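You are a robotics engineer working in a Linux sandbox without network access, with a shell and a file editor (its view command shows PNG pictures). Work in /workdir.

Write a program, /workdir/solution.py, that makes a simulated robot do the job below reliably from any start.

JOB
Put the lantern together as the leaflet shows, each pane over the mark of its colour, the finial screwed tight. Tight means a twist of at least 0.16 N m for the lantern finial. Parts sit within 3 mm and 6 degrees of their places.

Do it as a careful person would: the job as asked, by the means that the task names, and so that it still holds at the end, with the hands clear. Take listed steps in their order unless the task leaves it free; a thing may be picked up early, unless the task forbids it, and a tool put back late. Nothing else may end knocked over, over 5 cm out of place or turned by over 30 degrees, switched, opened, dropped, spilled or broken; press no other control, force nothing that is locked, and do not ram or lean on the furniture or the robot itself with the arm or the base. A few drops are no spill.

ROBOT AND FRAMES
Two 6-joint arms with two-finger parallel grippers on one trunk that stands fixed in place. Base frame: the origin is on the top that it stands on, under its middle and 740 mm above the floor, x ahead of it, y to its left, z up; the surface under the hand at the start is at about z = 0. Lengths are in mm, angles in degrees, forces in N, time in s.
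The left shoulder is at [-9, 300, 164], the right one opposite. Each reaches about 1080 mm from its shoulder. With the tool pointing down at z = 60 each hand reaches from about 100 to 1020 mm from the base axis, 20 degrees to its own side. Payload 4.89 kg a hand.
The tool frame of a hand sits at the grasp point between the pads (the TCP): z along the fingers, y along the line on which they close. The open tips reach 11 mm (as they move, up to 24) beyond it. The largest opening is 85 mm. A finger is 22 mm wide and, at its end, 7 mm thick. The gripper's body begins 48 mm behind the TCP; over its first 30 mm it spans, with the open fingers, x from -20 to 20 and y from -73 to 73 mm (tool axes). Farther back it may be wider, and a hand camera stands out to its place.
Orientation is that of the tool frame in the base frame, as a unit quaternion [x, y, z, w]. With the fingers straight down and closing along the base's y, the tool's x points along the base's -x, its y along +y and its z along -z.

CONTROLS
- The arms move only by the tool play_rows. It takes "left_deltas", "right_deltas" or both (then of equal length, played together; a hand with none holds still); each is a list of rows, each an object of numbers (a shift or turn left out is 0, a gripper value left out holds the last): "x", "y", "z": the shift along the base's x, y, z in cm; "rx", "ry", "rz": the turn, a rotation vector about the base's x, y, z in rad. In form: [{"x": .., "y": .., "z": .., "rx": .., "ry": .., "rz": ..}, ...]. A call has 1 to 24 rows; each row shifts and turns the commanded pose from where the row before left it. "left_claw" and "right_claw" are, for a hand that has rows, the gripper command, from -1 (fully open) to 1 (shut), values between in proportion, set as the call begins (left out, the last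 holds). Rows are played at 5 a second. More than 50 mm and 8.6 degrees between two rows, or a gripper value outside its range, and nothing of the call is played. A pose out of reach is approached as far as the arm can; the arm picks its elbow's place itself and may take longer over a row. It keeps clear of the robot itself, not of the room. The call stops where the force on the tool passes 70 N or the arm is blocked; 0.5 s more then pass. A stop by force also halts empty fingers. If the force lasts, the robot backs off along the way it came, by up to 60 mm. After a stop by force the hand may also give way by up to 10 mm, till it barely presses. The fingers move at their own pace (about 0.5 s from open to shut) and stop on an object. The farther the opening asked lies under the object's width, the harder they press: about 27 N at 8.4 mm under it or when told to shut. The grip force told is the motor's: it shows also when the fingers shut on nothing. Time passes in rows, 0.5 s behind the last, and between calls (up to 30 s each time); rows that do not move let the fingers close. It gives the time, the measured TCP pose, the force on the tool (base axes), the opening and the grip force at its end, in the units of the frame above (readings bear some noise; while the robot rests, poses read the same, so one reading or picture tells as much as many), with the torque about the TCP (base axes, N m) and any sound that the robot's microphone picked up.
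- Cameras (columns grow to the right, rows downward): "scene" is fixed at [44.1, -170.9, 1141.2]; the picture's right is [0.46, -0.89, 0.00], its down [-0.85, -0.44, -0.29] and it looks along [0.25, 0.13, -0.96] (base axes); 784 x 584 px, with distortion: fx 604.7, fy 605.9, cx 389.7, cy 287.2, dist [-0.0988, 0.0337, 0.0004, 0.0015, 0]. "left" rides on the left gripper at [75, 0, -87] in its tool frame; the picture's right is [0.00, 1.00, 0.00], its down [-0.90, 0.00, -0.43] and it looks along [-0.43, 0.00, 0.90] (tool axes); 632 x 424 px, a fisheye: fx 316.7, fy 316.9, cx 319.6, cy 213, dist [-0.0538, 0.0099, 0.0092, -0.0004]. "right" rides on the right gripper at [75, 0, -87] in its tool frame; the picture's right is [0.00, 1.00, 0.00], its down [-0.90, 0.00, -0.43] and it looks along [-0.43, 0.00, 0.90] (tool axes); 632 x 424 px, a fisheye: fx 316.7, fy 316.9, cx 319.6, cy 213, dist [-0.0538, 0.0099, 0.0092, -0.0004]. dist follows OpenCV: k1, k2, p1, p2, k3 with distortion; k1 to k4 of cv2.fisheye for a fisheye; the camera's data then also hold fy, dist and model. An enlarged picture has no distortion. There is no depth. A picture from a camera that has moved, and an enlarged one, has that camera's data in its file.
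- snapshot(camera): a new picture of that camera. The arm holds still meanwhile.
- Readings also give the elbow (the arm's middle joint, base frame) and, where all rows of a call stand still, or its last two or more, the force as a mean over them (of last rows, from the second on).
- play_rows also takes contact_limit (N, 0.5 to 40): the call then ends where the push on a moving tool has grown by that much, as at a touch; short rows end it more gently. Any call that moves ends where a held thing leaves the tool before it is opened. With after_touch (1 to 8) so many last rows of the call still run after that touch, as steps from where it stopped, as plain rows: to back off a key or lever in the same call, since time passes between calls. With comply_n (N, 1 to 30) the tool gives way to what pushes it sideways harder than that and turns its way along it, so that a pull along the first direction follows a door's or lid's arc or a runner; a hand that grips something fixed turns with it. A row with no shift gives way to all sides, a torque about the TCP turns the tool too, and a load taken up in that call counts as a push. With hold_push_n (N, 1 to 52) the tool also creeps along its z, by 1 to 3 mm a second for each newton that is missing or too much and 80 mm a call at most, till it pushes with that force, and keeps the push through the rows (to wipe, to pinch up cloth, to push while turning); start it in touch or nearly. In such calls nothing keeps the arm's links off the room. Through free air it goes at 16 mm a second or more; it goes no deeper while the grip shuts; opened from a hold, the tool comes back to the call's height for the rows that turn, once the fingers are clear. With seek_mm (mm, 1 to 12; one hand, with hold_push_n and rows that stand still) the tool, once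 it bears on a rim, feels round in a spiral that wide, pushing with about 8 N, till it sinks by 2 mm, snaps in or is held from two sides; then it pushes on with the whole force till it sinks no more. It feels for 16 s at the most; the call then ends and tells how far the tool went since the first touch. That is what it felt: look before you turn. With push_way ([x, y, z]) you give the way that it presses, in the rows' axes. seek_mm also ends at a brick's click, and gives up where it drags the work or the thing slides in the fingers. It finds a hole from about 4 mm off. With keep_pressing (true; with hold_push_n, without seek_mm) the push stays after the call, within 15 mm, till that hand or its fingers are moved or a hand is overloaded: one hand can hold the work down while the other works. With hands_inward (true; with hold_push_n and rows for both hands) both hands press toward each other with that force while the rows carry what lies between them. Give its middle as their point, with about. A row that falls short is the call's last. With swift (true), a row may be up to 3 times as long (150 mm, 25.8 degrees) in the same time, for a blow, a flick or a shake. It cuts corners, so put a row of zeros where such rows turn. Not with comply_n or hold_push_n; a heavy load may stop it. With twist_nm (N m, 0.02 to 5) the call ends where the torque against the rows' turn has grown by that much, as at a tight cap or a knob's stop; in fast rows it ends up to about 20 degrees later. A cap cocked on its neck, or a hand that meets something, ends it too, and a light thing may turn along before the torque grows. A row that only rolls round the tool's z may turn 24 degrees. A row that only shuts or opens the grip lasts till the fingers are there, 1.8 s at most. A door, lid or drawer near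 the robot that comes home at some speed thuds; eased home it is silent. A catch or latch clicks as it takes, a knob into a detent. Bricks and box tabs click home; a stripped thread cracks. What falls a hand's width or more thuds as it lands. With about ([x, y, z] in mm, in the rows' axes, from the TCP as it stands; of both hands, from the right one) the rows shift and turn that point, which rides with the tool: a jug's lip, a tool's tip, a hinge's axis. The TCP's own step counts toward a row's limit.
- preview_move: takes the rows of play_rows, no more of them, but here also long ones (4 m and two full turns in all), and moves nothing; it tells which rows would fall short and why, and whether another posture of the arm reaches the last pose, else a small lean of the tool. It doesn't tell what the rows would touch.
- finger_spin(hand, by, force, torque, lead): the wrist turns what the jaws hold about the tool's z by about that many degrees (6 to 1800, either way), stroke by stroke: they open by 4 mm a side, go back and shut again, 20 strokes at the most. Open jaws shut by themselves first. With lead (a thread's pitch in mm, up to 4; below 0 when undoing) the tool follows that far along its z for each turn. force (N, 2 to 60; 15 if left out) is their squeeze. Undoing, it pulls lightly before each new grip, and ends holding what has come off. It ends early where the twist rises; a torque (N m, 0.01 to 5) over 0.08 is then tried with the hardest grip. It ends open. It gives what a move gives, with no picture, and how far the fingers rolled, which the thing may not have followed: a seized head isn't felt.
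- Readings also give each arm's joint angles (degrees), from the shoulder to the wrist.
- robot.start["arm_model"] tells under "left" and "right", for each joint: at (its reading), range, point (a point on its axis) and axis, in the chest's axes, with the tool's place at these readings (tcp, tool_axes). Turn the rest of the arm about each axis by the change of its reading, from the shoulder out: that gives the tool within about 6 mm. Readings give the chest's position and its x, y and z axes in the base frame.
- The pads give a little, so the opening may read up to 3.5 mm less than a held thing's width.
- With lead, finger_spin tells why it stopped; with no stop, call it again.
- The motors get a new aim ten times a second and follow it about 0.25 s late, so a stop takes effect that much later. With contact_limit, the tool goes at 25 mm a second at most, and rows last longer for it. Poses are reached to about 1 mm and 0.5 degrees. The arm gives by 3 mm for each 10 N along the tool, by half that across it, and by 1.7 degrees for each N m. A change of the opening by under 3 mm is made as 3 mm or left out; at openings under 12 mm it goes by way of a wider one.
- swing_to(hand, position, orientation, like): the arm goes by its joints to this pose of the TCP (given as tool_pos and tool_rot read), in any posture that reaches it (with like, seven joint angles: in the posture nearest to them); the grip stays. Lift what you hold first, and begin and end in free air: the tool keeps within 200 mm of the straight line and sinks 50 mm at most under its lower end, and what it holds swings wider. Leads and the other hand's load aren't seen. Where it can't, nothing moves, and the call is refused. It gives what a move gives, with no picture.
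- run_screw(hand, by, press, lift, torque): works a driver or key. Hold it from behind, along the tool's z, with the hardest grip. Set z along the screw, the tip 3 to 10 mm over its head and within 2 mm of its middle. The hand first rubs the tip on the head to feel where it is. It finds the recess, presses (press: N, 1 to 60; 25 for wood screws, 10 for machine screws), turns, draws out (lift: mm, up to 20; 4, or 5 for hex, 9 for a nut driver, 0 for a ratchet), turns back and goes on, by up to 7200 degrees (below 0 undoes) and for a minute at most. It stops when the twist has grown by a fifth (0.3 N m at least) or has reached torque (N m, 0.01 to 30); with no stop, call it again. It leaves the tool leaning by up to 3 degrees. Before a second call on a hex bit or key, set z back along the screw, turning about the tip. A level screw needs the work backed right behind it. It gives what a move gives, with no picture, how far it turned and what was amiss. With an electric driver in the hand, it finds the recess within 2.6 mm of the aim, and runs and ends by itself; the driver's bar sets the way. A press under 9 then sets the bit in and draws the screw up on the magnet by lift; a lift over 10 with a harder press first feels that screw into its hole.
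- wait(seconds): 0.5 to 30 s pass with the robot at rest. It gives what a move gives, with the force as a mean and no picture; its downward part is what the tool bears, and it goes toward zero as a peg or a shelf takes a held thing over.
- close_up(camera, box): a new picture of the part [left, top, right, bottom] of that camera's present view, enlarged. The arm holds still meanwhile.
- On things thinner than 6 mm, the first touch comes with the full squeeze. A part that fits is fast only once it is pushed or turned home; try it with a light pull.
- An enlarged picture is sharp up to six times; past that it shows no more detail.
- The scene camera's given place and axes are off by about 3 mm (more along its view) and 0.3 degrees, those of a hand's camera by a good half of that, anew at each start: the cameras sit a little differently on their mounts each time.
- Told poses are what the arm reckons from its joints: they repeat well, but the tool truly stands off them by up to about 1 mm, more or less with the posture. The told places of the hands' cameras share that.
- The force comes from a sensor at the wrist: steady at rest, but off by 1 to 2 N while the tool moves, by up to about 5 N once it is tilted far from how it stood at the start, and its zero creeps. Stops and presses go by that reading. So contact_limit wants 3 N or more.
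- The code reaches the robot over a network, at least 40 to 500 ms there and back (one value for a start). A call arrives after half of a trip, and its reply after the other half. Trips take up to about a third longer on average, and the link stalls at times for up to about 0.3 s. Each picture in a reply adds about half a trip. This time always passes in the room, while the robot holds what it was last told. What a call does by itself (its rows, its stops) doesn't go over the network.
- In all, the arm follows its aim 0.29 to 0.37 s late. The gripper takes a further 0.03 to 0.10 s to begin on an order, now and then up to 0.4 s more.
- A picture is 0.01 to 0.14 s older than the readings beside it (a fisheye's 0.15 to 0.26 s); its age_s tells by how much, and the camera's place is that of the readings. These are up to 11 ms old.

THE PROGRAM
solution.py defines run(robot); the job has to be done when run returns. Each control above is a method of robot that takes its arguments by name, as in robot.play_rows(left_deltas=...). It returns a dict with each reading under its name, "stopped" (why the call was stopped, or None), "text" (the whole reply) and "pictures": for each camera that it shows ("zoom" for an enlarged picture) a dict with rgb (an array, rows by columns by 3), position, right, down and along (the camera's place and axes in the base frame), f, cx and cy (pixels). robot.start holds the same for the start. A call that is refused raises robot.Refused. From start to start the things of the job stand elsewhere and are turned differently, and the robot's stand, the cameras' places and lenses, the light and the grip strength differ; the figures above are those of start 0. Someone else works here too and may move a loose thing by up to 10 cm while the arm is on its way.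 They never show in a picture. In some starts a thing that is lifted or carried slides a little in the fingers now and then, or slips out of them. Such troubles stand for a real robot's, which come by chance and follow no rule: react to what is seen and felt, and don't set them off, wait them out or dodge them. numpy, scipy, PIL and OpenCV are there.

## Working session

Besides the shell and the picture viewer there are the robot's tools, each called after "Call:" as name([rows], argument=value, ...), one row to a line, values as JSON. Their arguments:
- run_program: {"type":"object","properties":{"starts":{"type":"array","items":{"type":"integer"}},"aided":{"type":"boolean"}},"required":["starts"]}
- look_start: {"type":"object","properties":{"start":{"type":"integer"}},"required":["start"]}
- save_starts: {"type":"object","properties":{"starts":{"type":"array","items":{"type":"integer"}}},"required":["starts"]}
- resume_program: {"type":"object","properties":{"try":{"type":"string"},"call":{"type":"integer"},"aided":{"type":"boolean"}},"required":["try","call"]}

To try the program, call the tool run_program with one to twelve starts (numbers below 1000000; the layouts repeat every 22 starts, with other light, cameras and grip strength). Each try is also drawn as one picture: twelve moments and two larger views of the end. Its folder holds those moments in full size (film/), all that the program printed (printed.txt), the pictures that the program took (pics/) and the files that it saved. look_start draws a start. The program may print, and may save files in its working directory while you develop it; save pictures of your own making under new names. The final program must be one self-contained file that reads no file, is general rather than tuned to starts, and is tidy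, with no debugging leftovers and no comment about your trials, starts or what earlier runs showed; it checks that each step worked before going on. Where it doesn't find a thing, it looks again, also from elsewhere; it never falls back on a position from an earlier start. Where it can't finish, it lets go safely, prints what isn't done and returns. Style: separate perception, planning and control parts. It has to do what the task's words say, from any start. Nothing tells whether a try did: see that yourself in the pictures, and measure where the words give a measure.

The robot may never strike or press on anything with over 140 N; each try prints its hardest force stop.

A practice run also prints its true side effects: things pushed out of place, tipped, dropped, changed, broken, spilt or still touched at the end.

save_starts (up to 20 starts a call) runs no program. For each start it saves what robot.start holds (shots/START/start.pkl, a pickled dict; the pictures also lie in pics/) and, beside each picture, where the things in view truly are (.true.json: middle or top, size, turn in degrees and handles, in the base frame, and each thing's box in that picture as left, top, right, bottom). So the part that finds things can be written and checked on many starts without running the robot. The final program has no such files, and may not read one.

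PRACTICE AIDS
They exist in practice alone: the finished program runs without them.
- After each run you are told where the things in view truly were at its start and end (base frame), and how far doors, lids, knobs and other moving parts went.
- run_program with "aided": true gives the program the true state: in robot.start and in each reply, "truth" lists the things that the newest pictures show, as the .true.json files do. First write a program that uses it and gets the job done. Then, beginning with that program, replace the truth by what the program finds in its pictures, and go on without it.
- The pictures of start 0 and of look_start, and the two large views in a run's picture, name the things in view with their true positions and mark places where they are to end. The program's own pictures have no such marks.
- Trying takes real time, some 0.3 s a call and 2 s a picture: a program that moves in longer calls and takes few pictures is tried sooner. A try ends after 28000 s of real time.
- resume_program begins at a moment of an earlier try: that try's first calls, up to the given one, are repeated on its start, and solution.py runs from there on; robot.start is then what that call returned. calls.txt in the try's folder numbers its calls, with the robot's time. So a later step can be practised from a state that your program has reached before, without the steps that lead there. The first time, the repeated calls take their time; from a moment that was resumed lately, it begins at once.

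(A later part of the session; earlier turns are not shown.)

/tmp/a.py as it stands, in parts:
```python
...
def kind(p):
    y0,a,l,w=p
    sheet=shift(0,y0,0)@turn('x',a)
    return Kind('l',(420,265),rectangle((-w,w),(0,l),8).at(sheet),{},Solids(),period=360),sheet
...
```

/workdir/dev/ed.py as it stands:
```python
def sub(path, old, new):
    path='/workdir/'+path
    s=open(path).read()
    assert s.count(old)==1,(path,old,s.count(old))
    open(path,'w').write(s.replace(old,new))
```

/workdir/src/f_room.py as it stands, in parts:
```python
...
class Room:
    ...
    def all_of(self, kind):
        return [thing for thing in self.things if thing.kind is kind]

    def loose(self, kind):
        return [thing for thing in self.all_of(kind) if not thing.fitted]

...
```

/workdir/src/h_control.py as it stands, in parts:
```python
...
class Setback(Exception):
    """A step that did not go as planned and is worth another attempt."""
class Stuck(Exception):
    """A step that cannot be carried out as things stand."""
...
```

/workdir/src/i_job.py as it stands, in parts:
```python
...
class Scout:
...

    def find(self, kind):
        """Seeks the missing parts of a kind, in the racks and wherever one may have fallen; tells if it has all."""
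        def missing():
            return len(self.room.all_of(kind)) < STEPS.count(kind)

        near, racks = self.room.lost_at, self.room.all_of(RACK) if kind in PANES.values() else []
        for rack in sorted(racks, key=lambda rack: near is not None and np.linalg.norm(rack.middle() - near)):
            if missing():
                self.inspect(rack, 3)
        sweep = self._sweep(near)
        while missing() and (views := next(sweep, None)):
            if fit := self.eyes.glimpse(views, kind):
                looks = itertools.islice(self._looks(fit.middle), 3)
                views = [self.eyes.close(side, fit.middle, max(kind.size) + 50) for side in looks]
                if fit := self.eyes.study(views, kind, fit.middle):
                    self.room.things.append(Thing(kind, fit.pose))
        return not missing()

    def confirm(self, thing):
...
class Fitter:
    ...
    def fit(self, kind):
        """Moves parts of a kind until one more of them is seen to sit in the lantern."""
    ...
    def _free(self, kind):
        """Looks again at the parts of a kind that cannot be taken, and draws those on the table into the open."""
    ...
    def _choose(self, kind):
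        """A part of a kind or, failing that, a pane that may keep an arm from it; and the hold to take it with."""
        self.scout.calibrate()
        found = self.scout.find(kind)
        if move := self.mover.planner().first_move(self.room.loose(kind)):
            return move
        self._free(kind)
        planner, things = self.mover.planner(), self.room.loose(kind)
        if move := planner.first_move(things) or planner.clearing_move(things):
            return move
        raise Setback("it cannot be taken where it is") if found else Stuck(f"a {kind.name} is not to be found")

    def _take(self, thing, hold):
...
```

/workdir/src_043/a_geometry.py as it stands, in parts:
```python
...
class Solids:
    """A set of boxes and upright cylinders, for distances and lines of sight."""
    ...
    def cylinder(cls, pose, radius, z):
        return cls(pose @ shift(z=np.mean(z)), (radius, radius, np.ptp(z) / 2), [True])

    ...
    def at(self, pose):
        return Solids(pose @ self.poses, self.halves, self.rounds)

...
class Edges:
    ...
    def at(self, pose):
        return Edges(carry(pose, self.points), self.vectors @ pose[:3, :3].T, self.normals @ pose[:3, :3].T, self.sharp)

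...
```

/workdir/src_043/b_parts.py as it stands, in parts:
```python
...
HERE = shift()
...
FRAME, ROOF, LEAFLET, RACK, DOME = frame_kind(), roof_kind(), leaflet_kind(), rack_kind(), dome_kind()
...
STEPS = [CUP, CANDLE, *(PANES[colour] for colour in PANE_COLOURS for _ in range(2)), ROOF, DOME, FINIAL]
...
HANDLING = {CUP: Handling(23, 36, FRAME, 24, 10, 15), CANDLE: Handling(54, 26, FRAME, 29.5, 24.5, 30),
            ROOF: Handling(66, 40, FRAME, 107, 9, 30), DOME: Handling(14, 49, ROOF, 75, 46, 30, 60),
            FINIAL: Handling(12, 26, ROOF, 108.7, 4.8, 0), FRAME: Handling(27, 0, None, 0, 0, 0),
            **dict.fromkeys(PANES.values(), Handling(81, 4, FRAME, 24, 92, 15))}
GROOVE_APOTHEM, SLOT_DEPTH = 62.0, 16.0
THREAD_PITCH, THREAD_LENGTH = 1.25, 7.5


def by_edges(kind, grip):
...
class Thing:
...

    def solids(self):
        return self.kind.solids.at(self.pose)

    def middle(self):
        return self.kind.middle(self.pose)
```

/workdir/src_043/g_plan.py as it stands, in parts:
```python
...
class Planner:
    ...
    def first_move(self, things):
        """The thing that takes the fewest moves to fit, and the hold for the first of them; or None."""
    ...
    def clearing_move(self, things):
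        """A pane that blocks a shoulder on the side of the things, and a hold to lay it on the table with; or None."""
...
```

```bash
cd /workdir && grep -v "slot \|slide off" runs/044_start1022/log.txt | awk '/PICK roof/{f=1} f' | cut -c1-220 | head -150
```

```text
[322] PICK roof left at [201.0, 648.0, 63.0] tilt0 cost-3 q[-88.0, -27.0, 151.0, 124.0, 90.0, 8.0] t=1053
[327]   search roof [199.9, 649.8, 61.9] yaw6.8 lean0.0 s0.87 p0.97 v0.94 m583 GOOD pic327 err[-0.1, 0.8, 0.9] T(yaw7 tilt0)
[327]   measure roof [199.9, 649.8, 61.9] yaw6.8 lean0.0 s0.87 p0.97 v0.94 m583 GOOD pic327 err[-0.1, 0.8, 0.9] T(yaw7 tilt0)
[331]     feel left touched=False off[0.1, 0.3, -0.3] F[0.5, 0.6, 0.9]
[332]   grip 0 -> 40.1
[333] PUT final=True [237.0, 179.0, 107.0] lean0 cost-12 q[27.0, -30.0, 135.0, 106.0, 90.0, 43.0]
[335]   search frame [225.0, 166.8, 57.9] yaw60.9 lean0.0 s0.00 p0.00 v0.00 m-0 bad pic335 err[-11.0, -11.2, -0.1] T(yaw61 tilt0)
[335]   measure frame [225.0, 166.8, 57.9] yaw60.9 lean0.0 s0.00 p0.00 v0.00 m-0 bad pic335 err[-11.0, -11.2, -0.1] T(yaw61 tilt0)
[337]   measure frame [236.3, 177.5, 57.9] yaw61.1 lean0.0 s0.99 p1.00 v0.69 m271 GOOD pic337 err[0.3, -0.5, -0.1] T(yaw61 tilt0)
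[339]   in_hand d[-1.0, 0.4, -1.6, 0.0, -0.2, -0.4] roof [235.1, 179.0, 234.8] yaw15.4 lean0.2 s0.79 p0.90 v0.80 m406 GOOD pic339 err[-0.9, 0.0, -0.2] T(yaw-75 tilt0)
[341]     feel left touched=False off[0.2, -0.6, -0.5] F[0.5, 1.1, -1.8]
[343]     feel left touched=True off[-0.0, 0.0, 3.1] F[0.7, 1.3, -1.2]
[343]   sink h0.1 roof
[344]   grip 49.0 -> 49.2
[346]   confirm d[0.1, -0.1, -0.1] roof [236.4, 177.5, 167.3] yaw16.0 lean0.2 s0.82 p0.96 v0.94 m517 GOOD pic346 err[-0.6, -0.5, -0.7] T(yaw-74 tilt0)
[346] PICK dome left at [418.0, -226.0, 17.0] tilt0 cost-9 q[51.0, 43.0, 78.0, 122.0, 90.0, 0.0] t=1111
[350]   measure dome [417.2, -226.6, 16.9] yaw-5.1 lean0.0 s1.00 p1.00 v1.00 m185 GOOD pic350 err[0.2, -0.6, -0.1] T(yaw-39 tilt0)
[353]     feel left touched=False off[-0.6, 0.0, -0.5] F[1.4, 0.5, 1.0]
[354]   grip 0 -> 50.4
[355] PUT final=True [236.0, 178.0, 182.0] lean0 cost-8 q[28.0, -31.0, 133.0, 102.0, 90.0, 44.0]
[356]   STOP play_rows stopped in row 6 (left hand): the held thing left the tool; the commanded pose is now the measured one None
[357]   grip 0 -> 0.0
[357]   !try_to_go Setback it slipped out of the fingers
[357]   !_place Setback it slipped out of the fingers
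[361]   fallen1 dome [391.8, -502.2, 26.0] yaw-138.8 lean69.2 s0.36 p0.74 v1.00 m-4 bad pic361 err[683.8, -787.2, 749.0] T(yaw138 tilt0)
[362]   fallen1 dome [329.1, -506.3, 24.5] yaw-90.4 lean52.8 s0.34 p0.74 v1.00 m-11 bad pic362 err[621.1, -791.3, 747.5] T(yaw138 tilt0)
[363]   fallen1 dome [300.6, 167.1, 21.5] yaw178.5 lean120.7 s0.61 p0.33 v0.63 m20 bad pic363 err[592.6, -117.9, 744.5] T(yaw138 tilt0)
[367]   fallen1 dome [444.6, -509.9, 26.0] yaw-43.1 lean71.9 s0.42 p0.97 v1.00 m4 bad pic367 err[736.6, -794.9, 749.0] T(yaw138 tilt0)
[368]   fallen1 dome [301.0, 147.7, 24.0] yaw-23.5 lean119.1 s0.56 p0.40 v0.66 m11 bad pic368 err[593.0, -137.3, 747.0] T(yaw138 tilt0)
[369]   fallen1 dome [221.4, -505.6, 25.5] yaw127.4 lean91.6 s0.35 p0.73 v1.00 m-5 bad pic369 err[513.4, -790.6, 748.5] T(yaw138 tilt0)
[372]   fallen1 dome [466.9, -509.3, 24.0] yaw41.1 lean111.0 s0.37 p0.99 v1.00 m-4 bad pic372 err[758.9, -794.3, 747.0] T(yaw138 tilt0)
[373]   fallen1 dome [235.4, -510.4, 24.4] yaw-123.1 lean51.8 s0.40 p0.77 v1.00 m-0 bad pic373 err[527.4, -795.4, 747.4] T(yaw138 tilt0)
[374]   fallen1 dome [301.8, 153.5, 24.0] yaw22.6 lean117.3 s0.75 p0.18 v0.33 m9 bad pic374 err[593.8, -131.5, 747.0] T(yaw138 tilt0)
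[378]   fallen1 dome [380.2, -508.0, 27.1] yaw-37.0 lean65.8 s0.44 p0.73 v1.00 m3 bad pic378 err[672.2, -793.0, 750.1] T(yaw138 tilt0)
[379]   fallen1 dome [419.2, -509.4, 25.3] yaw-149.4 lean53.9 s0.40 p0.64 v1.00 m0 bad pic379 err[711.2, -794.4, 748.3] T(yaw138 tilt0)
[380]   fallen1 dome [172.1, -523.2, 21.2] yaw24.2 lean127.0 s0.42 p0.87 v1.00 m3 bad pic380 err[464.1, -808.2, 744.2] T(yaw138 tilt0)
[383]   fallen1 dome [267.9, -503.8, 24.6] yaw89.3 lean117.4 s0.33 p0.97 v1.00 m-12 bad pic383 err[559.9, -788.8, 747.6] T(yaw138 tilt0)
[384]   fallen1 dome [281.4, 127.2, 24.3] yaw117.9 lean106.5 s0.46 p0.51 v0.64 m8 bad pic384 err[573.4, -157.8, 747.3] T(yaw138 tilt0)
[385]   fallen1 dome [133.3, -566.3, 26.0] yaw-141.0 lean66.3 s0.74 p0.58 v0.69 m21 GOOD pic385 err[425.3, -851.3, 749.0] T(yaw138 tilt0)
[393]   fallen3 dome [148.2, -559.9, 25.8] yaw-156.5 lean63.6 s0.14 p0.52 v1.00 m-22 bad pic387 err[440.2, -844.9, 748.8] T(yaw138 tilt0)
[393]   fallen3 dome [152.3, -550.4, 22.8] yaw119.5 lean71.3 s0.32 p0.54 v1.00 m-9 bad pic390 err[444.3, -835.4, 745.8] T(yaw138 tilt0)
[393]   fallen3 dome [144.1, -552.3, 23.6] yaw-47.3 lean106.6 s0.29 p0.59 v1.00 m-12 bad pic393 err[436.1, -837.3, 746.6] T(yaw138 tilt0)
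[398]   fallen1 dome [234.0, -508.9, 24.4] yaw41.4 lean112.7 s0.45 p1.00 v1.00 m7 bad pic398 err[526.0, -793.9, 747.4] T(yaw138 tilt0)
[399]   fallen1 dome [297.5, 158.2, 24.0] yaw-164.4 lean114.1 s0.83 p0.72 v0.54 m40 GOOD pic399 err[589.5, -126.8, 747.0] T(yaw138 tilt0)
[400]   fallen1 dome [-108.8, -97.0, 26.0] yaw173.7 lean57.7 s0.80 p0.97 v0.46 m38 GOOD pic400 err[183.2, -382.0, 749.0] T(yaw138 tilt0)
[403]   fallen1 dome [499.0, -507.0, 26.2] yaw-177.2 lean106.8 s0.44 p0.99 v1.00 m10 bad pic403 err[791.0, -792.0, 749.2] T(yaw138 tilt0)
[404]   fallen1 dome [413.5, -505.9, 25.8] yaw-149.5 lean59.9 s0.50 p0.98 v1.00 m16 bad pic404 err[705.5, -790.9, 748.8] T(yaw138 tilt0)
[405]   fallen1 dome [287.8, 149.4, 24.0] yaw-135.6 lean99.2 s0.97 p0.38 v0.21 m14 bad pic405 err[579.8, -135.6, 747.0] T(yaw138 tilt0)
[409]   fallen1 dome [303.9, 149.4, 53.0] yaw-29.0 lean78.6 s0.56 p0.10 v0.77 m9 bad pic409 err[595.9, -135.6, 776.0] T(yaw138 tilt0)
[410]   fallen1 dome [442.6, -502.4, 22.1] yaw147.9 lean118.5 s0.48 p1.00 v1.00 m12 bad pic410 err[734.6, -787.4, 745.1] T(yaw138 tilt0)
[411]   fallen1 dome [507.6, -503.3, 21.2] yaw155.4 lean124.3 s0.41 p0.97 v1.00 m2 bad pic411 err[799.6, -788.3, 744.2] T(yaw138 tilt0)
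[414]   fallen1 dome [-116.3, -185.8, 24.8] yaw-59.0 lean100.7 s0.37 p0.94 v1.00 m-3 bad pic414 err[175.7, -470.8, 747.8] T(yaw138 tilt0)
[415]   fallen1 dome [292.9, 896.0, 21.8] yaw-22.9 lean126.4 s0.33 p0.84 v1.00 m-16 bad pic415 err[584.9, 611.0, 744.8] T(yaw138 tilt0)
[416]   fallen1 dome [-115.6, -115.9, 21.5] yaw52.2 lean126.5 s0.44 p0.79 v1.00 m4 bad pic416 err[176.4, -400.9, 744.5] T(yaw138 tilt0)
[420]   fallen1 dome [258.6, -498.8, 19.7] yaw-100.0 lean144.8 s0.36 p1.00 v1.00 m-8 bad pic420 err[550.6, -783.8, 742.7] T(yaw138 tilt0)
[421]   fallen1 dome [-127.6, -223.8, 24.5] yaw-157.5 lean51.7 s0.31 p0.87 v1.00 m-13 bad pic421 err[164.4, -508.8, 747.5] T(yaw138 tilt0)
[422]   fallen1 dome [-134.7, -163.7, 19.6] yaw79.9 lean128.0 s0.34 p0.96 v1.00 m-16 bad pic422 err[157.3, -448.7, 742.6] T(yaw138 tilt0)
[425]   fallen1 dome [546.6, -534.7, 24.9] yaw51.2 lean72.5 s0.41 p0.91 v1.00 m1 bad pic425 err[838.6, -819.7, 747.9] T(yaw138 tilt0)
[426]   fallen1 dome [456.1, -542.3, 25.6] yaw6.4 lean89.0 s0.22 p0.90 v1.00 m-18 bad pic426 err[748.1, -827.3, 748.6] T(yaw138 tilt0)
[427]   fallen1 dome [397.9, -532.4, 21.3] yaw-90.2 lean107.0 s0.31 p0.94 v1.00 m-17 bad pic427 err[689.9, -817.4, 744.3] T(yaw138 tilt0)
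[431]   fallen1 dome [551.4, -523.9, 24.1] yaw179.0 lean106.4 s0.37 p0.98 v1.00 m-6 bad pic431 err[843.4, -808.9, 747.1] T(yaw138 tilt0)
[432]   fallen1 dome [489.3, -518.0, 26.0] yaw44.6 lean89.1 s0.32 p0.92 v1.00 m-9 bad pic432 err[781.3, -803.0, 749.0] T(yaw138 tilt0)
[433]   fallen1 dome [419.2, -514.7, 25.8] yaw-88.5 lean87.7 s0.12 p0.83 v1.00 m-28 bad pic433 err[711.2, -799.7, 748.8] T(yaw138 tilt0)
[437]   fallen1 dome [280.3, -544.3, 25.9] yaw135.2 lean87.5 s0.43 p0.93 v1.00 m3 bad pic437 err[572.3, -829.3, 748.9] T(yaw138 tilt0)
[438]   fallen1 dome [-116.3, -132.0, 21.0] yaw-158.5 lean123.3 s0.40 p0.75 v0.94 m1 bad pic438 err[175.7, -417.0, 744.0] T(yaw138 tilt0)
[439]   fallen1 dome [-64.2, -549.1, 19.4] yaw0.4 lean132.8 s0.48 p0.94 v0.78 m11 bad pic439 err[227.8, -834.1, 742.4] T(yaw138 tilt0)
[443]   fallen1 dome [273.7, -542.4, 25.9] yaw46.6 lean71.4 s0.37 p0.95 v1.00 m-5 bad pic443 err[565.7, -827.4, 748.9] T(yaw138 tilt0)
[444]   fallen1 dome [174.1, -546.2, 25.2] yaw0.1 lean84.8 s0.28 p0.98 v1.00 m-14 bad pic444 err[466.1, -831.2, 748.2] T(yaw138 tilt0)
[445]   fallen1 dome [112.0, -820.6, 25.9] yaw-39.7 lean66.2 s0.43 p1.00 v1.00 m5 bad pic445 err[404.0, -1105.6, 748.9] T(yaw138 tilt0)
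[448]   fallen1 dome [306.9, 179.2, 53.9] yaw-28.3 lean89.2 s0.57 p0.21 v0.76 m9 bad pic448 err[598.9, -105.8, 776.9] T(yaw138 tilt0)
[452]   fallen1 dome [-97.8, -213.8, 18.4] yaw179.5 lean158.8 s0.46 p1.00 v1.00 m15 bad pic452 err[194.2, -498.8, 741.4] T(yaw138 tilt0)
[453]   fallen1 dome [292.1, 136.0, 24.1] yaw-30.6 lean106.9 s0.74 p0.52 v0.59 m23 GOOD pic453 err[584.1, -149.0, 747.1] T(yaw138 tilt0)
[454]   fallen1 dome [-93.8, 179.1, 21.0] yaw65.6 lean129.6 s0.58 p1.00 v0.61 m14 GOOD pic454 err[198.2, -105.9, 744.0] T(yaw138 tilt0)
[462]   fallen3 dome [281.9, 140.4, 44.4] yaw20.5 lean150.9 s0.46 p0.70 v0.43 m6 bad pic456 err[573.9, -144.6, 767.4] T(yaw138 tilt0)
[462]   fallen3 dome [267.4, 125.4, 23.9] yaw-5.1 lean107.7 s0.28 p0.15 v0.25 m-1 bad pic459 err[559.4, -159.6, 746.9] T(yaw138 tilt0)
[462]   fallen3 dome [276.2, 128.9, 27.2] yaw107.4 lean98.3 s0.53 p0.47 v0.63 m10 GOOD pic462 err[568.2, -156.1, 750.2] T(yaw138 tilt0)
[465]   fallen1 dome [271.1, -497.2, 21.5] yaw156.9 lean129.2 s0.44 p0.97 v1.00 m7 bad pic465 err[563.1, -782.2, 744.5] T(yaw138 tilt0)
[466]   fallen1 dome [338.1, -491.1, 20.3] yaw143.8 lean129.4 s0.32 p0.88 v1.00 m-16 bad pic466 err[630.1, -776.1, 743.3] T(yaw138 tilt0)
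[467]   fallen1 dome [-127.1, 662.8, 22.1] yaw90.6 lean46.4 s0.49 p0.76 v0.74 m12 bad pic467 err[164.9, 377.8, 745.1] T(yaw138 tilt0)
[471]   fallen1 dome [-83.0, 726.1, 23.8] yaw-145.8 lean99.5 s0.55 p0.66 v0.29 m8 GOOD pic471 err[209.0, 441.1, 746.8] T(yaw138 tilt0)
[472]   fallen1 dome [482.3, 264.2, 48.3] yaw-110.8 lean20.9 s0.79 p0.10 v0.61 m18 bad pic472 err[774.3, -20.8, 771.3] T(yaw138 tilt0)
[473]   fallen1 dome [186.1, 221.3, 52.2] yaw-24.4 lean86.2 s0.65 p0.41 v0.70 m19 GOOD pic473 err[478.1, -63.7, 775.2] T(yaw138 tilt0)
[480]   fallen3 dome [189.7, 215.3, 50.8] yaw-28.9 lean87.2 s0.53 p0.52 v0.66 m10 GOOD pic475 err[481.7, -69.7, 773.8] T(yaw138 tilt0)
[480]   fallen3 dome [157.8, 204.5, 25.7] yaw-16.4 lean75.3 s0.09 p0.01 v0.79 m-8 bad pic478 err[449.8, -80.5, 748.7] T(yaw138 tilt0)
[480]   fallen3 dome [199.5, 219.6, 26.1] yaw106.3 lean100.9 s0.81 p0.05 v0.35 m5 bad pic480 err[491.5, -65.4, 749.1] T(yaw138 tilt0)
[480] PICK none
[484]   search dome [195.7, 222.0, 25.8] yaw-165.5 lean70.0 s0.71 p0.00 v0.25 m2 bad pic484 err[487.7, -63.0, 748.8] T(yaw138 tilt0)
[484]   measure dome [195.7, 222.0, 25.8] yaw-165.5 lean70.0 s0.71 p0.00 v0.25 m2 bad pic484 err[487.7, -63.0, 748.8] T(yaw138 tilt0)
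[488]   search dome [199.7, 216.3, 50.8] yaw61.1 lean87.2 s0.00 p0.00 v0.00 m-0 bad pic488 err[491.7, -68.7, 773.8] T(yaw138 tilt0)
[488]   measure dome [199.7, 216.3, 50.8] yaw61.1 lean87.2 s0.00 p0.00 v0.00 m-0 bad pic488 err[491.7, -68.7, 773.8] T(yaw138 tilt0)
[490]   search dome [197.8, 226.5, 50.8] yaw107.6 lean87.2 s0.60 p0.94 v0.66 m24 GOOD pic490 err[489.8, -58.5, 773.8] T(yaw138 tilt0)
[490]   measure dome [189.0, 214.8, 50.8] yaw-29.1 lean87.2 s0.64 p0.65 v0.69 m24 GOOD pic490 err[481.0, -70.2, 773.8] T(yaw138 tilt0)
[490] DRAG none
[490] PICK none
[490] CLEAR none
[490]   !_choose Setback it cannot be taken where it is
[490] PICK none
[494]   search dome [182.2, 218.2, 50.8] yaw-28.9 lean87.2 s0.62 p0.17 v0.76 m10 bad pic494 err[474.2, -66.8, 773.8] T(yaw138 tilt0)
[494]   measure dome [182.2, 218.2, 50.8] yaw-28.9 lean87.2 s0.62 p0.17 v0.76 m10 bad pic494 err[474.2, -66.8, 773.8] T(yaw138 tilt0)
[498]   search dome [177.0, 202.8, 50.8] yaw-29.1 lean87.2 s0.00 p0.00 v0.00 m-0 bad pic498 err[469.0, -82.2, 773.8] T(yaw138 tilt0)
[498]   measure dome [177.0, 202.8, 50.8] yaw-29.1 lean87.2 s0.00 p0.00 v0.00 m-0 bad pic498 err[469.0, -82.2, 773.8] T(yaw138 tilt0)
[500]   measure dome [192.4, 215.5, 50.8] yaw-28.8 lean87.2 s0.86 p1.00 v0.58 m9 GOOD pic500 err[484.4, -69.5, 773.8] T(yaw138 tilt0)
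[500] DRAG none
[500] PICK none
[500] CLEAR none
[500]   !_choose Setback it cannot be taken where it is
[500] PICK none
[504]   search dome [196.1, 221.9, 25.8] yaw-160.8 lean70.0 s0.72 p0.00 v0.26 m3 bad pic504 err[488.1, -63.1, 748.8] T(yaw138 tilt0)
[504]   measure dome [196.1, 221.9, 25.8] yaw-160.8 lean70.0 s0.72 p0.00 v0.26 m3 bad pic504 err[488.1, -63.1, 748.8] T(yaw138 tilt0)
[508]   search dome [180.4, 203.5, 50.8] yaw-28.8 lean87.2 s0.00 p0.00 v0.00 m-0 bad pic508 err[472.4, -81.5, 773.8] T(yaw138 tilt0)
[508]   measure dome [180.4, 203.5, 50.8] yaw-28.8 lean87.2 s0.00 p0.00 v0.00 m-0 bad pic508 err[472.4, -81.5, 773.8] T(yaw138 tilt0)
[510]   search dome [198.3, 226.3, 50.8] yaw99.5 lean87.2 s0.68 p1.00 v0.66 m35 GOOD pic510 err[490.3, -58.7, 773.8] T(yaw138 tilt0)
[510]   measure dome [198.3, 226.3, 50.8] yaw99.5 lean87.2 s0.68 p1.00 v0.66 m35 GOOD pic510 err[490.3, -58.7, 773.8] T(yaw138 tilt0)
[510] DRAG none
[510] PICK none
[510] CLEAR none
[510]   !_choose Setback it cannot be taken where it is
[510] PICK none
[514]   search dome [197.3, 223.8, 50.8] yaw102.9 lean87.2 s0.80 p0.33 v0.60 m19 bad pic514 err[489.3, -61.2, 773.8] T(yaw138 tilt0)
[514]   measure dome [197.3, 223.8, 50.8] yaw102.9 lean87.2 s0.80 p0.33 v0.60 m19 bad pic514 err[489.3, -61.2, 773.8] T(yaw138 tilt0)
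[518]   search dome [186.3, 214.3, 50.8] yaw99.5 lean87.2 s0.00 p0.00 v0.00 m-0 bad pic518 err[478.3, -70.7, 773.8] T(yaw138 tilt0)
[518]   measure dome [186.3, 214.3, 50.8] yaw99.5 lean87.2 s0.00 p0.00 v0.00 m-0 bad pic518 err[478.3, -70.7, 773.8] T(yaw138 tilt0)
[520]   search dome [187.6, 219.5, 50.9] yaw-30.0 lean87.2 s0.63 p0.61 v0.68 m21 GOOD pic520 err[479.6, -65.5, 773.9] T(yaw138 tilt0)
[520]   measure dome [187.6, 219.5, 50.9] yaw-30.0 lean87.2 s0.63 p0.61 v0.68 m21 GOOD pic520 err[479.6, -65.5, 773.9] T(yaw138 tilt0)
[520] DRAG none
[520] PICK none
[520] CLEAR none
[520]   !_choose Setback it cannot be taken where it is
[520] PICK none
[524]   search dome [197.7, 223.3, 25.8] yaw-9.2 lean70.0 s0.76 p0.00 v0.18 m2 bad pic524 err[489.7, -61.7, 748.8] T(yaw138 tilt0)
[524]   measure dome [197.7, 223.3, 25.8] yaw-9.2 lean70.0 s0.76 p0.00 v0.18 m2 bad pic524 err[489.7, -61.7, 748.8] T(yaw138 tilt0)
[527]   search dome [197.6, 217.5, 50.9] yaw-80.0 lean87.2 s0.00 p0.00 v0.00 m-0 bad pic527 err[489.6, -67.5, 773.9] T(yaw138 tilt0)
[527]   measure dome [197.6, 217.5, 50.9] yaw-80.0 lean87.2 s0.00 p0.00 v0.00 m-0 bad pic527 err[489.6, -67.5, 773.9] T(yaw138 tilt0)
[529]   search dome [187.4, 213.1, 50.9] yaw-26.2 lean87.2 s0.69 p0.67 v0.67 m28 GOOD pic529 err[479.4, -71.9, 773.9] T(yaw138 tilt0)
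[529]   measure dome [188.0, 217.3, 50.9] yaw-30.0 lean87.2 s0.66 p0.50 v0.73 m22 GOOD pic529 err[480.0, -67.7, 773.9] T(yaw138 tilt0)
[529] DRAG none
[529] PICK none
[529] CLEAR none
[529]   !_choose Setback it cannot be taken where it is
[529] PICK none
[533]   search dome [189.4, 214.6, 50.9] yaw-29.1 lean87.2 s0.81 p0.27 v0.67 m21 bad pic533 err[481.4, -70.4, 773.9] T(yaw138 tilt0)
[533]   measure dome [189.4, 214.6, 50.9] yaw-29.1 lean87.2 s0.81 p0.27 v0.67 m21 bad pic533 err[481.4, -70.4, 773.9] T(yaw138 tilt0)
[537]   search dome [176.0, 205.3, 50.9] yaw-30.0 lean87.2 s0.00 p0.00 v0.00 m-0 bad pic537 err[468.0, -79.7, 773.9] T(yaw138 tilt0)
[537]   measure dome [176.0, 205.3, 50.9] yaw-30.0 lean87.2 s0.00 p0.00 v0.00 m-0 bad pic537 err[468.0, -79.7, 773.9] T(yaw138 tilt0)
[539]   search dome [199.3, 228.1, 50.9] yaw-78.7 lean87.2 s0.64 p0.67 v0.68 m24 GOOD pic539 err[491.3, -56.9, 773.9] T(yaw138 tilt0)
[539]   measure dome [186.9, 218.5, 50.9] yaw-29.3 lean87.2 s0.60 p0.57 v0.67 m17 GOOD pic539 err[478.9, -66.5, 773.9] T(yaw138 tilt0)
[539] DRAG none
[539] PICK none
[539] CLEAR none
[539]   !_choose Setback it cannot be taken where it is
```

View /workdir/runs/044_start1022/film.png

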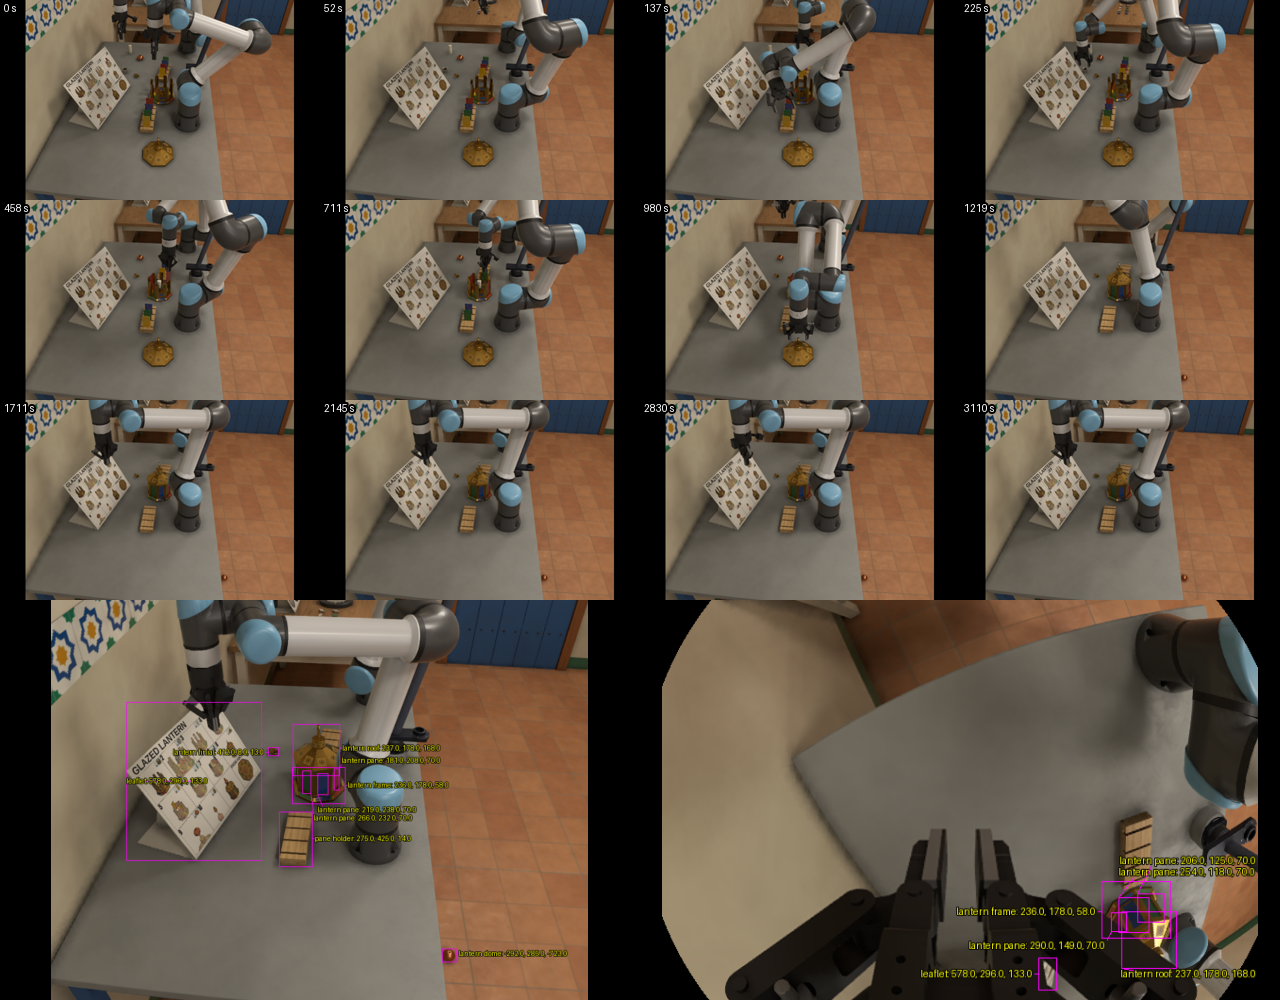

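```bash
cd /workdir && python3 - <<'EOF'
exec(open('/workdir/dev/ed.py').read())
sub('src/b_parts.py', '''    def solids(self):
        return self.kind.solids.at(self.pose)
''', '''    def solids(self):
        closed = self.kind is ROOF and self.fitted
        return (self.kind.solids + UNDER_ROOF if closed else self.kind.solids).at(self.pose)
''')
sub('src/b_parts.py', '''THREAD_PITCH, THREAD_LENGTH = 1.25, 7.5
''', '''THREAD_PITCH, THREAD_LENGTH = 1.25, 7.5
UNDER_ROOF = Solids.cylinder(HERE, 66, (-HANDLING[ROOF].seat, 0))
''')
sub('src/i_job.py', '''    def find(self, kind):
        """Seeks the missing parts of a kind, in the racks and wherever one may have fallen; tells if it has all."""
        def missing():
            return len(self.room.all_of(kind)) < STEPS.count(kind)
''', '''    def find(self, kind, count):
        """Seeks parts of a kind, in the racks and wherever one may have fallen, until that many are known."""
        def missing():
            return len(self.room.all_of(kind)) < count
''')
sub('src/i_job.py', '''                    self.room.things.append(Thing(kind, fit.pose))
        return not missing()
''', '''                    self.room.things.append(Thing(kind, fit.pose))
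''')
sub('src/i_job.py', '''        found = self.scout.find(kind)
        if move := self.mover.planner().first_move(self.room.loose(kind)):
            return move
        self._free(kind)
        planner, things = self.mover.planner(), self.room.loose(kind)
        if move := planner.first_move(things) or planner.clearing_move(things):
            return move
        raise Setback("it cannot be taken where it is") if found else Stuck(f"a {kind.name} is not to be found")
''', '''        self.scout.find(kind, STEPS.count(kind))
        if move := self.mover.planner().first_move(self.room.loose(kind)):
            return move
        for seek_another in (False, True, False, True):    # what was seen may only look like one
            self.scout.find(kind, len(self.room.all_of(kind)) + seek_another)
            self._free(kind)
            planner, things = self.mover.planner(), self.room.loose(kind)
            if move := planner.first_move(things) or planner.clearing_move(things):
                return move
        raise Stuck(f"no {kind.name} is to be found where it can be taken")
''')
EOF
grep -n "class Solids" -A75 src/a_geometry.py | head -120; ./build.sh dev/log.py dev/exp13.py && awk 'length>120' src/*.py
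```

```text
106:class Solids:
107-    """A set of boxes and upright cylinders, for distances and lines of sight."""
108-
109-    def __init__(self, poses=(), halves=(), rounds=()):
110-        self.poses = np.reshape(poses, (-1, 4, 4))
111-        self.halves = np.reshape(halves, (-1, 3)).astype(float)
112-        self.rounds = np.array(rounds, bool)
113-
114-    @classmethod
115-    def box(cls, pose, x, y, z):
116-        """The box that spans the ranges x, y and z in the frame of the pose."""
117-        spans = np.array([x, y, z], float)
118-        return cls(pose @ shift(*spans.mean(1)), np.ptp(spans, axis=1) / 2, [False])
119-
120-    @classmethod
121-    def cylinder(cls, pose, radius, z):
122-        return cls(pose @ shift(z=np.mean(z)), (radius, radius, np.ptp(z) / 2), [True])
123-
124-    def __add__(self, other):
125-        return Solids(np.concatenate([self.poses, other.poses]), np.concatenate([self.halves, other.halves]),
126-                      np.concatenate([self.rounds, other.rounds]))
127-
128-    def at(self, pose):
129-        return Solids(pose @ self.poses, self.halves, self.rounds)
130-
131-    def rims(self):
132-        """Points round the bottom and the top of each solid."""
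133-        around = np.radians(np.arange(0, 360, 22.5))
134-        rings = np.array([(np.cos(a), np.sin(a), z) for a in around for z in (-1, 1)])
135-        shapes = np.where(self.rounds[:, None, None], rings, np.clip(1.5 * rings, -1, 1))
136-        return carry(self.poses, shapes * self.halves[:, None]).reshape(-1, 3)
137-
138-    def _local(self, points):
139-        return (points.reshape(1, -1, 3) - self.poses[:, None, :3, 3]) @ self.poses[:, :3, :3]
140-
141-    def _gaps(self, points):
142-        local = self._local(points)
143-        gaps = np.abs(local) - self.halves[:, None]
144-        from_axis = np.hypot(local[self.rounds, :, 0], local[self.rounds, :, 1])
145-        gaps[self.rounds, :, 0] = from_axis - self.halves[self.rounds, :1]
146-        gaps[self.rounds, :, 1] = -np.inf
147-        return np.sqrt((np.maximum(gaps, 0.0) ** 2).sum(-1)) + np.minimum(gaps.max(-1), 0.0)
148-
149-    def distance(self, points):
150-        """The distance of each point from the nearest solid, below zero inside one."""
151-        return self._gaps(points).min(0, initial=np.inf).reshape(points.shape[:-1])
152-
153-    def top(self, point, radius):
154-        """The height of the highest solid within a radius of the vertical through a point."""
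155-        tops = self.poses[:, 2, 3] + (np.abs(self.poses[:, 2, :3]) * self.halves).sum(1)
156-        line = np.c_[np.tile(point[:2], (30, 1)), np.linspace(0, 290, 30)]
157-        return float(tops[self._gaps(line).min(1) < radius].max(initial=0.0))
158-
159-    def hide(self, points, eye):
160-        """Which of the points have a solid between them and the eye."""
161-        start = self._local(eye)
162-        way = self._local(points) - start + 1e-9
163-        ends = (np.array([-1.0, 1.0])[:, None, None, None] * self.halves[:, None] - start) / way
164-        enter, leave = ends.min(0).max(-1), np.minimum(ends.max(0).min(-1), 1.0)
165-        flat = (way[..., :2] ** 2).sum(-1)
166-        nearest = -(start[..., :2] * way[..., :2]).sum(-1) / flat
167-        chord = nearest ** 2 - ((start[..., :2] ** 2).sum(-1) - self.halves[:, :1] ** 2) / flat
168-        chord = np.where(self.rounds[:, None], np.sign(chord) * np.sqrt(np.abs(chord)), np.inf)
169-        return (np.maximum(np.maximum(enter, nearest - chord), 0.0) < np.minimum(leave, nearest + chord)).any(0)
170-
171-
172-@dataclass
173-class Edges:
174-    """Short pieces of a surface's edges: middles, vectors, the normals on both sides, and which are sharp."""
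175-    points: np.ndarray
176-    vectors: np.ndarray
177-    normals: np.ndarray
178-    sharp: np.ndarray
179-
180-    @classmethod
181-    def cut(cls, starts, ends, normals, sharp, spacing):
```

Call:
run_program(starts=[352,354,355,356,357,358], aided=true)

```text
start 352: the program ran to its end; ended at 1152 s after 318 calls; force stops 1, the hardest at 76 N; side effects: none; picture: runs/045_start352/film.png
truly, at the start (base frame, mm): lantern frame middle [326.0, -89.0, 58.0], turned 148.0 degrees; lantern pane middle [238.0, -290.0, 58.0], turned 12.0 degrees; lantern pane middle [359.0, 127.0, 58.0], turned 11.0 degrees; lantern roof middle [186.0, 239.0, 61.0], turned -156.0 degrees; lantern pane middle [369.0, 80.0, 58.0], turned 11.0 degrees; lantern pane middle [228.0, -243.0, 58.0], turned 12.0 degrees; lantern candle middle [245.0, -566.0, 36.0], turned 7.0 degrees; lantern pane middle [350.0, 174.0, 58.0], turned 11.0 degrees; lantern pane middle [248.0, -337.0, 58.0], turned 12.0 degrees; lantern pane middle [341.0, 221.0, 58.0], turned 11.0 degrees; candle cup middle [373.0, -283.0, 15.0], turned -28.0 degrees; lantern dome middle [472.0, -248.0, 17.0], turned -145.0 degrees; lantern pane middle [258.0, -384.0, 58.0], turned 12.0 degrees; lantern finial middle [391.0, -431.0, 13.0], turned -137.0 degrees; leaflet middle [626.0, -106.0, 133.0], turned -89.0 degrees; pane holder middle [355.0, 150.0, 14.0], turned -79.0 degrees
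truly, at the end (base frame, mm): lantern frame middle [326.0, -89.0, 58.0], turned 148.0 degrees; lantern pane middle [238.0, -290.0, 58.0], turned 12.0 degrees; lantern pane middle [359.0, 127.0, 58.0], turned 11.0 degrees; lantern roof middle [326.0, -90.0, 168.0], turned -166.0 degrees; lantern pane middle [369.0, 80.0, 58.0], turned 11.0 degrees; lantern pane middle [228.0, -243.0, 58.0], turned 12.0 degrees; lantern candle middle [245.0, -566.0, 36.0], turned 7.0 degrees; lantern pane middle [350.0, 174.0, 58.0], turned 11.0 degrees; lantern pane middle [248.0, -337.0, 58.0], turned 12.0 degrees; lantern pane middle [341.0, 221.0, 58.0], turned 11.0 degrees; candle cup middle [373.0, -283.0, 15.0], turned -28.0 degrees; lantern dome middle [326.0, -90.0, 199.0], turned -148.0 degrees; lantern pane middle [258.0, -384.0, 58.0], turned 12.0 degrees; lantern finial middle [326.0, -90.0, 235.0], turned 164.0 degrees
roof: it is not where it was
roof: it slid down in the fingers
dome: it slipped out of the fingers
finial: it slid down in the fingers
finial: it slipped out of the fingers

start 354: the program ran to its end; ended at 886 s after 230 calls; force stops 0; side effects: none; picture: runs/045_start354/film.png
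truly, at the start (base frame, mm): lantern frame middle [286.0, -203.0, 58.0], turned -144.0 degrees; lantern pane middle [270.0, -415.0, 58.0], turned -2.0 degrees; lantern pane middle [351.0, -3.0, 58.0], turned 14.0 degrees; lantern roof middle [186.0, 151.0, 61.0], turned 0.0 degrees; lantern pane middle [363.0, -50.0, 58.0], turned 14.0 degrees; lantern pane middle [272.0, -367.0, 58.0], turned -2.0 degrees; lantern candle middle [196.0, -604.0, 36.0], turned 70.0 degrees; lantern pane middle [339.0, 43.0, 58.0], turned 14.0 degrees; lantern pane middle [268.0, -463.0, 58.0], turned -2.0 degrees; lantern pane middle [327.0, 90.0, 58.0], turned 14.0 degrees; candle cup middle [364.0, -516.0, 15.0], turned 56.0 degrees; lantern dome middle [387.0, -745.0, 17.0], turned -25.0 degrees; lantern pane middle [266.0, -511.0, 58.0], turned -2.0 degrees; lantern finial middle [371.0, -599.0, 13.0], turned -151.0 degrees; leaflet middle [531.0, -102.0, 133.0], turned -86.0 degrees; pane holder middle [269.0, -439.0, 14.0], turned -92.0 degrees
truly, at the end (base frame, mm): lantern frame middle [286.0, -203.0, 58.0], turned -144.0 degrees; lantern pane middle [270.0, -415.0, 58.0], turned -2.0 degrees; lantern pane middle [351.0, -3.0, 58.0], turned 14.0 degrees; lantern roof middle [286.0, -203.0, 168.0], turned -53.0 degrees; lantern pane middle [363.0, -50.0, 58.0], turned 14.0 degrees; lantern pane middle [272.0, -367.0, 58.0], turned -2.0 degrees; lantern candle middle [196.0, -604.0, 36.0], turned 70.0 degrees; lantern pane middle [339.0, 43.0, 58.0], turned 14.0 degrees; lantern pane middle [268.0, -463.0, 58.0], turned -2.0 degrees; lantern pane middle [327.0, 90.0, 58.0], turned 14.0 degrees; candle cup middle [364.0, -516.0, 15.0], turned 56.0 degrees; lantern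 dome middle [287.0, -202.0, 199.0], turned 130.0 degrees; lantern pane middle [266.0, -511.0, 58.0], turned -2.0 degrees; lantern finial middle [286.0, -203.0, 235.0], turned 80.0 degrees; pane holder middle [269.0, -439.0, 14.0], turned -92.0 degrees; leaflet middle [531.0, -102.0, 133.0], turned -86.0 degrees
roof: it slid down in the fingers
dome: it slipped out of the fingers
finial: it slipped out of the fingers

start 355: the program ran to its end; ended at 886 s after 232 calls; force stops 0; side effects: ln pane3 is still touched; picture: runs/045_start355/film.png
truly, at the start (base frame, mm): lantern frame middle [404.0, 7.0, 58.0], turned 4.0 degrees; lantern pane middle [138.0, -178.0, 58.0], turned 23.0 degrees; lantern pane middle [247.0, 109.0, 58.0], turned 8.0 degrees; lantern roof middle [359.0, 456.0, 61.0], turned -108.0 degrees; lantern pane middle [253.0, 62.0, 58.0], turned 8.0 degrees; lantern pane middle [120.0, -133.0, 58.0], turned 23.0 degrees; lantern candle middle [369.0, -303.0, 36.0], turned 153.0 degrees; lantern pane middle [240.0, 157.0, 58.0], turned 8.0 degrees; lantern pane middle [157.0, -222.0, 58.0], turned 23.0 degrees; lantern pane middle [233.0, 204.0, 58.0], turned 8.0 degrees; candle cup middle [362.0, -426.0, 15.0], turned -70.0 degrees; lantern dome middle [323.0, -125.0, 17.0], turned -3.0 degrees; lantern pane middle [175.0, -266.0, 58.0], turned 23.0 degrees; lantern finial middle [496.0, -372.0, 13.0], turned -56.0 degrees; leaflet middle [648.0, -34.0, 133.0], turned -91.0 degrees
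truly, at the end (base frame, mm): lantern frame middle [404.0, 7.0, 58.0], turned 4.0 degrees; lantern pane middle [139.0, -178.0, 58.0], turned 23.0 degrees; lantern pane middle [247.0, 109.0, 58.0], turned 8.0 degrees; lantern roof middle [405.0, 7.0, 168.0], turned -175.0 degrees; lantern pane middle [253.0, 62.0, 58.0], turned 8.0 degrees; lantern pane middle [120.0, -133.0, 58.0], turned 23.0 degrees; lantern candle middle [369.0, -303.0, 36.0], turned 153.0 degrees; lantern pane middle [240.0, 157.0, 58.0], turned 8.0 degrees; lantern pane middle [158.0, -222.0, 58.0], turned 23.0 degrees; lantern pane middle [233.0, 204.0, 58.0], turned 8.0 degrees; candle cup middle [362.0, -426.0, 15.0], turned -70.0 degrees; lantern dome middle [404.0, 6.0, 199.0], turned 39.0 degrees; lantern pane middle [178.0, -268.0, 58.0], turned 23.0 degrees; lantern finial middle [405.0, 7.0, 235.0], turned -86.0 degrees
roof: it slid down in the fingers
dome: it slipped out of the fingers
finial: it slipped out of the fingers

start 356: the program ran to its end; ended at 844 s after 204 calls; force stops 0; side effects: none; picture: runs/045_start356/film.png
truly, at the start (base frame, mm): lantern frame middle [304.0, -140.0, 58.0], turned 58.0 degrees; lantern pane middle [324.0, -355.0, 58.0], turned 28.0 degrees; lantern pane middle [288.0, 61.0, 58.0], turned -7.0 degrees; lantern roof middle [355.0, 335.0, 61.0], turned 87.0 degrees; lantern pane middle [282.0, 13.0, 58.0], turned -7.0 degrees; lantern pane middle [302.0, -313.0, 58.0], turned 28.0 degrees; lantern candle middle [196.0, -361.0, 36.0], turned 25.0 degrees; lantern pane middle [294.0, 108.0, 58.0], turned -7.0 degrees; lantern pane middle [347.0, -397.0, 58.0], turned 28.0 degrees; lantern pane middle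 [300.0, 156.0, 58.0], turned -7.0 degrees; candle cup middle [187.0, -581.0, 15.0], turned 129.0 degrees; lantern dome middle [472.0, -647.0, 17.0], turned 51.0 degrees; lantern pane middle [369.0, -440.0, 58.0], turned 28.0 degrees; lantern finial middle [258.0, -634.0, 13.0], turned -7.0 degrees; leaflet middle [585.0, -106.0, 133.0], turned -93.0 degrees; pane holder middle [291.0, 85.0, 14.0], turned -97.0 degrees
truly, at the end (base frame, mm): lantern frame middle [304.0, -140.0, 58.0], turned 58.0 degrees; lantern pane middle [324.0, -355.0, 58.0], turned 28.0 degrees; lantern pane middle [288.0, 61.0, 58.0], turned -7.0 degrees; lantern roof middle [304.0, -140.0, 168.0], turned 59.0 degrees; lantern pane middle [282.0, 13.0, 58.0], turned -7.0 degrees; lantern pane middle [302.0, -313.0, 58.0], turned 28.0 degrees; lantern candle middle [196.0, -361.0, 36.0], turned 25.0 degrees; lantern pane middle [294.0, 108.0, 58.0], turned -7.0 degrees; lantern pane middle [347.0, -397.0, 58.0], turned 28.0 degrees; lantern pane middle [300.0, 156.0, 58.0], turned -7.0 degrees; candle cup middle [187.0, -581.0, 15.0], turned 129.0 degrees; lantern dome middle [304.0, -140.0, 199.0], turned -156.0 degrees; lantern pane middle [369.0, -440.0, 58.0], turned 28.0 degrees; lantern finial middle [304.0, -140.0, 235.0], turned 20.0 degrees; pane holder middle [336.0, -376.0, 14.0], turned -62.0 degrees
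roof: it slid down in the fingers
dome: it slipped out of the fingers
finial: it slipped out of the fingers

start 357: the program ran to its end; ended at 1393 s after 367 calls; force stops 0; side effects: none; picture: runs/045_start357/film.png
truly, at the start (base frame, mm): lantern frame middle [287.0, 85.0, 58.0], turned -95.0 degrees; lantern pane middle [340.0, -95.0, 58.0], turned -11.0 degrees; lantern pane middle [205.0, 276.0, 58.0], turned -10.0 degrees; lantern roof middle [363.0, 527.0, 61.0], turned -8.0 degrees; lantern pane middle [196.0, 229.0, 58.0], turned -10.0 degrees; lantern pane middle [349.0, -47.0, 58.0], turned -11.0 degrees; lantern candle middle [198.0, -367.0, 36.0], turned 54.0 degrees; lantern pane middle [213.0, 323.0, 58.0], turned -10.0 degrees; lantern pane middle [331.0, -142.0, 58.0], turned -11.0 degrees; lantern pane middle [222.0, 370.0, 58.0], turned -10.0 degrees; candle cup middle [519.0, -87.0, 15.0], turned -39.0 degrees; lantern dome middle [300.0, -390.0, 17.0], turned -73.0 degrees; lantern pane middle [323.0, -189.0, 58.0], turned -11.0 degrees; lantern finial middle [115.0, -183.0, 13.0], turned 64.0 degrees; leaflet middle [607.0, 186.0, 133.0], turned -82.0 degrees; pane holder middle [336.0, -118.0, 14.0], turned -101.0 degrees
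truly, at the end (base frame, mm): lantern frame middle [287.0, 85.0, 58.0], turned -95.0 degrees; lantern pane middle [340.0, -95.0, 58.0], turned -11.0 degrees; lantern pane middle [205.0, 276.0, 58.0], turned -10.0 degrees; lantern roof middle [287.0, 85.0, 168.0], turned -5.0 degrees; lantern pane middle [196.0, 229.0, 58.0], turned -10.0 degrees; lantern pane middle [349.0, -47.0, 58.0], turned -11.0 degrees; lantern candle middle [198.0, -367.0, 36.0], turned 54.0 degrees; lantern pane middle [213.0, 323.0, 58.0], turned -10.0 degrees; lantern pane middle [331.0, -142.0, 58.0], turned -11.0 degrees; lantern pane middle [222.0, 370.0, 58.0], turned -10.0 degrees; candle cup middle [519.0, -87.0, 15.0], turned -39.0 degrees; lantern dome middle [287.0, 86.0, 199.0], turned -5.0 degrees; lantern pane middle [323.0, -189.0, 58.0], turned -11.0 degrees; lantern finial middle [287.0, 85.0, 235.0], turned -84.0 degrees; leaflet middle [607.0, 186.0, 133.0], turned -82.0 degrees
roof: it slid down in the fingers
roof: it slid down in the fingers
dome: it slipped out of the fingers
finial: it slipped out of the fingers
finial: it slipped out of the fingers
finial: it slipped out of the fingers

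start 358: the program ran to its end; ended at 841 s after 216 calls; force stops 0; side effects: none; picture: runs/045_start358/film.png
truly, at the start (base frame, mm): lantern frame middle [313.0, 198.0, 58.0], turned 6.0 degrees; lantern pane middle [249.0, 21.0, 58.0], turned 36.0 degrees; lantern pane middle [388.0, 386.0, 58.0], turned 9.0 degrees; lantern roof middle [305.0, 673.0, 61.0], turned 93.0 degrees; lantern pane middle [396.0, 339.0, 58.0], turned 9.0 degrees; lantern pane middle [221.0, 60.0, 58.0], turned 36.0 degrees; lantern candle middle [166.0, -269.0, 36.0], turned 171.0 degrees; lantern pane middle [381.0, 434.0, 58.0], turned 9.0 degrees; lantern pane middle [277.0, -18.0, 58.0], turned 36.0 degrees; lantern pane middle [374.0, 481.0, 58.0], turned 9.0 degrees; candle cup middle [414.0, -194.0, 15.0], turned 87.0 degrees; lantern dome middle [334.0, -322.0, 17.0], turned 4.0 degrees; lantern pane middle [305.0, -57.0, 58.0], turned 36.0 degrees; lantern finial middle [493.0, -6.0, 13.0], turned -3.0 degrees; leaflet middle [607.0, 317.0, 133.0], turned -108.0 degrees; pane holder middle [385.0, 410.0, 14.0], turned -81.0 degrees
truly, at the end (base frame, mm): lantern frame middle [313.0, 198.0, 58.0], turned 6.0 degrees; lantern pane middle [249.0, 21.0, 58.0], turned 36.0 degrees; lantern pane middle [388.0, 386.0, 58.0], turned 9.0 degrees; lantern roof middle [313.0, 198.0, 168.0], turned -39.0 degrees; lantern pane middle [396.0, 339.0, 58.0], turned 9.0 degrees; lantern pane middle [221.0, 60.0, 58.0], turned 36.0 degrees; lantern candle middle [166.0, -269.0, 36.0], turned 171.0 degrees; lantern pane middle [381.0, 434.0, 58.0], turned 9.0 degrees; lantern pane middle [277.0, -18.0, 58.0], turned 36.0 degrees; lantern pane middle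 [374.0, 481.0, 58.0], turned 9.0 degrees; candle cup middle [414.0, -194.0, 15.0], turned 87.0 degrees; lantern dome middle [313.0, 199.0, 199.0], turned 32.0 degrees; lantern pane middle [305.0, -57.0, 58.0], turned 36.0 degrees; lantern finial middle [313.0, 198.0, 235.0], turned 144.0 degrees; leaflet middle [607.0, 317.0, 133.0], turned -108.0 degrees; pane holder middle [385.0, 410.0, 14.0], turned -81.0 degrees
roof: it slid down in the fingers
dome: it slipped out of the fingers
finial: it slipped out of the fingers
```

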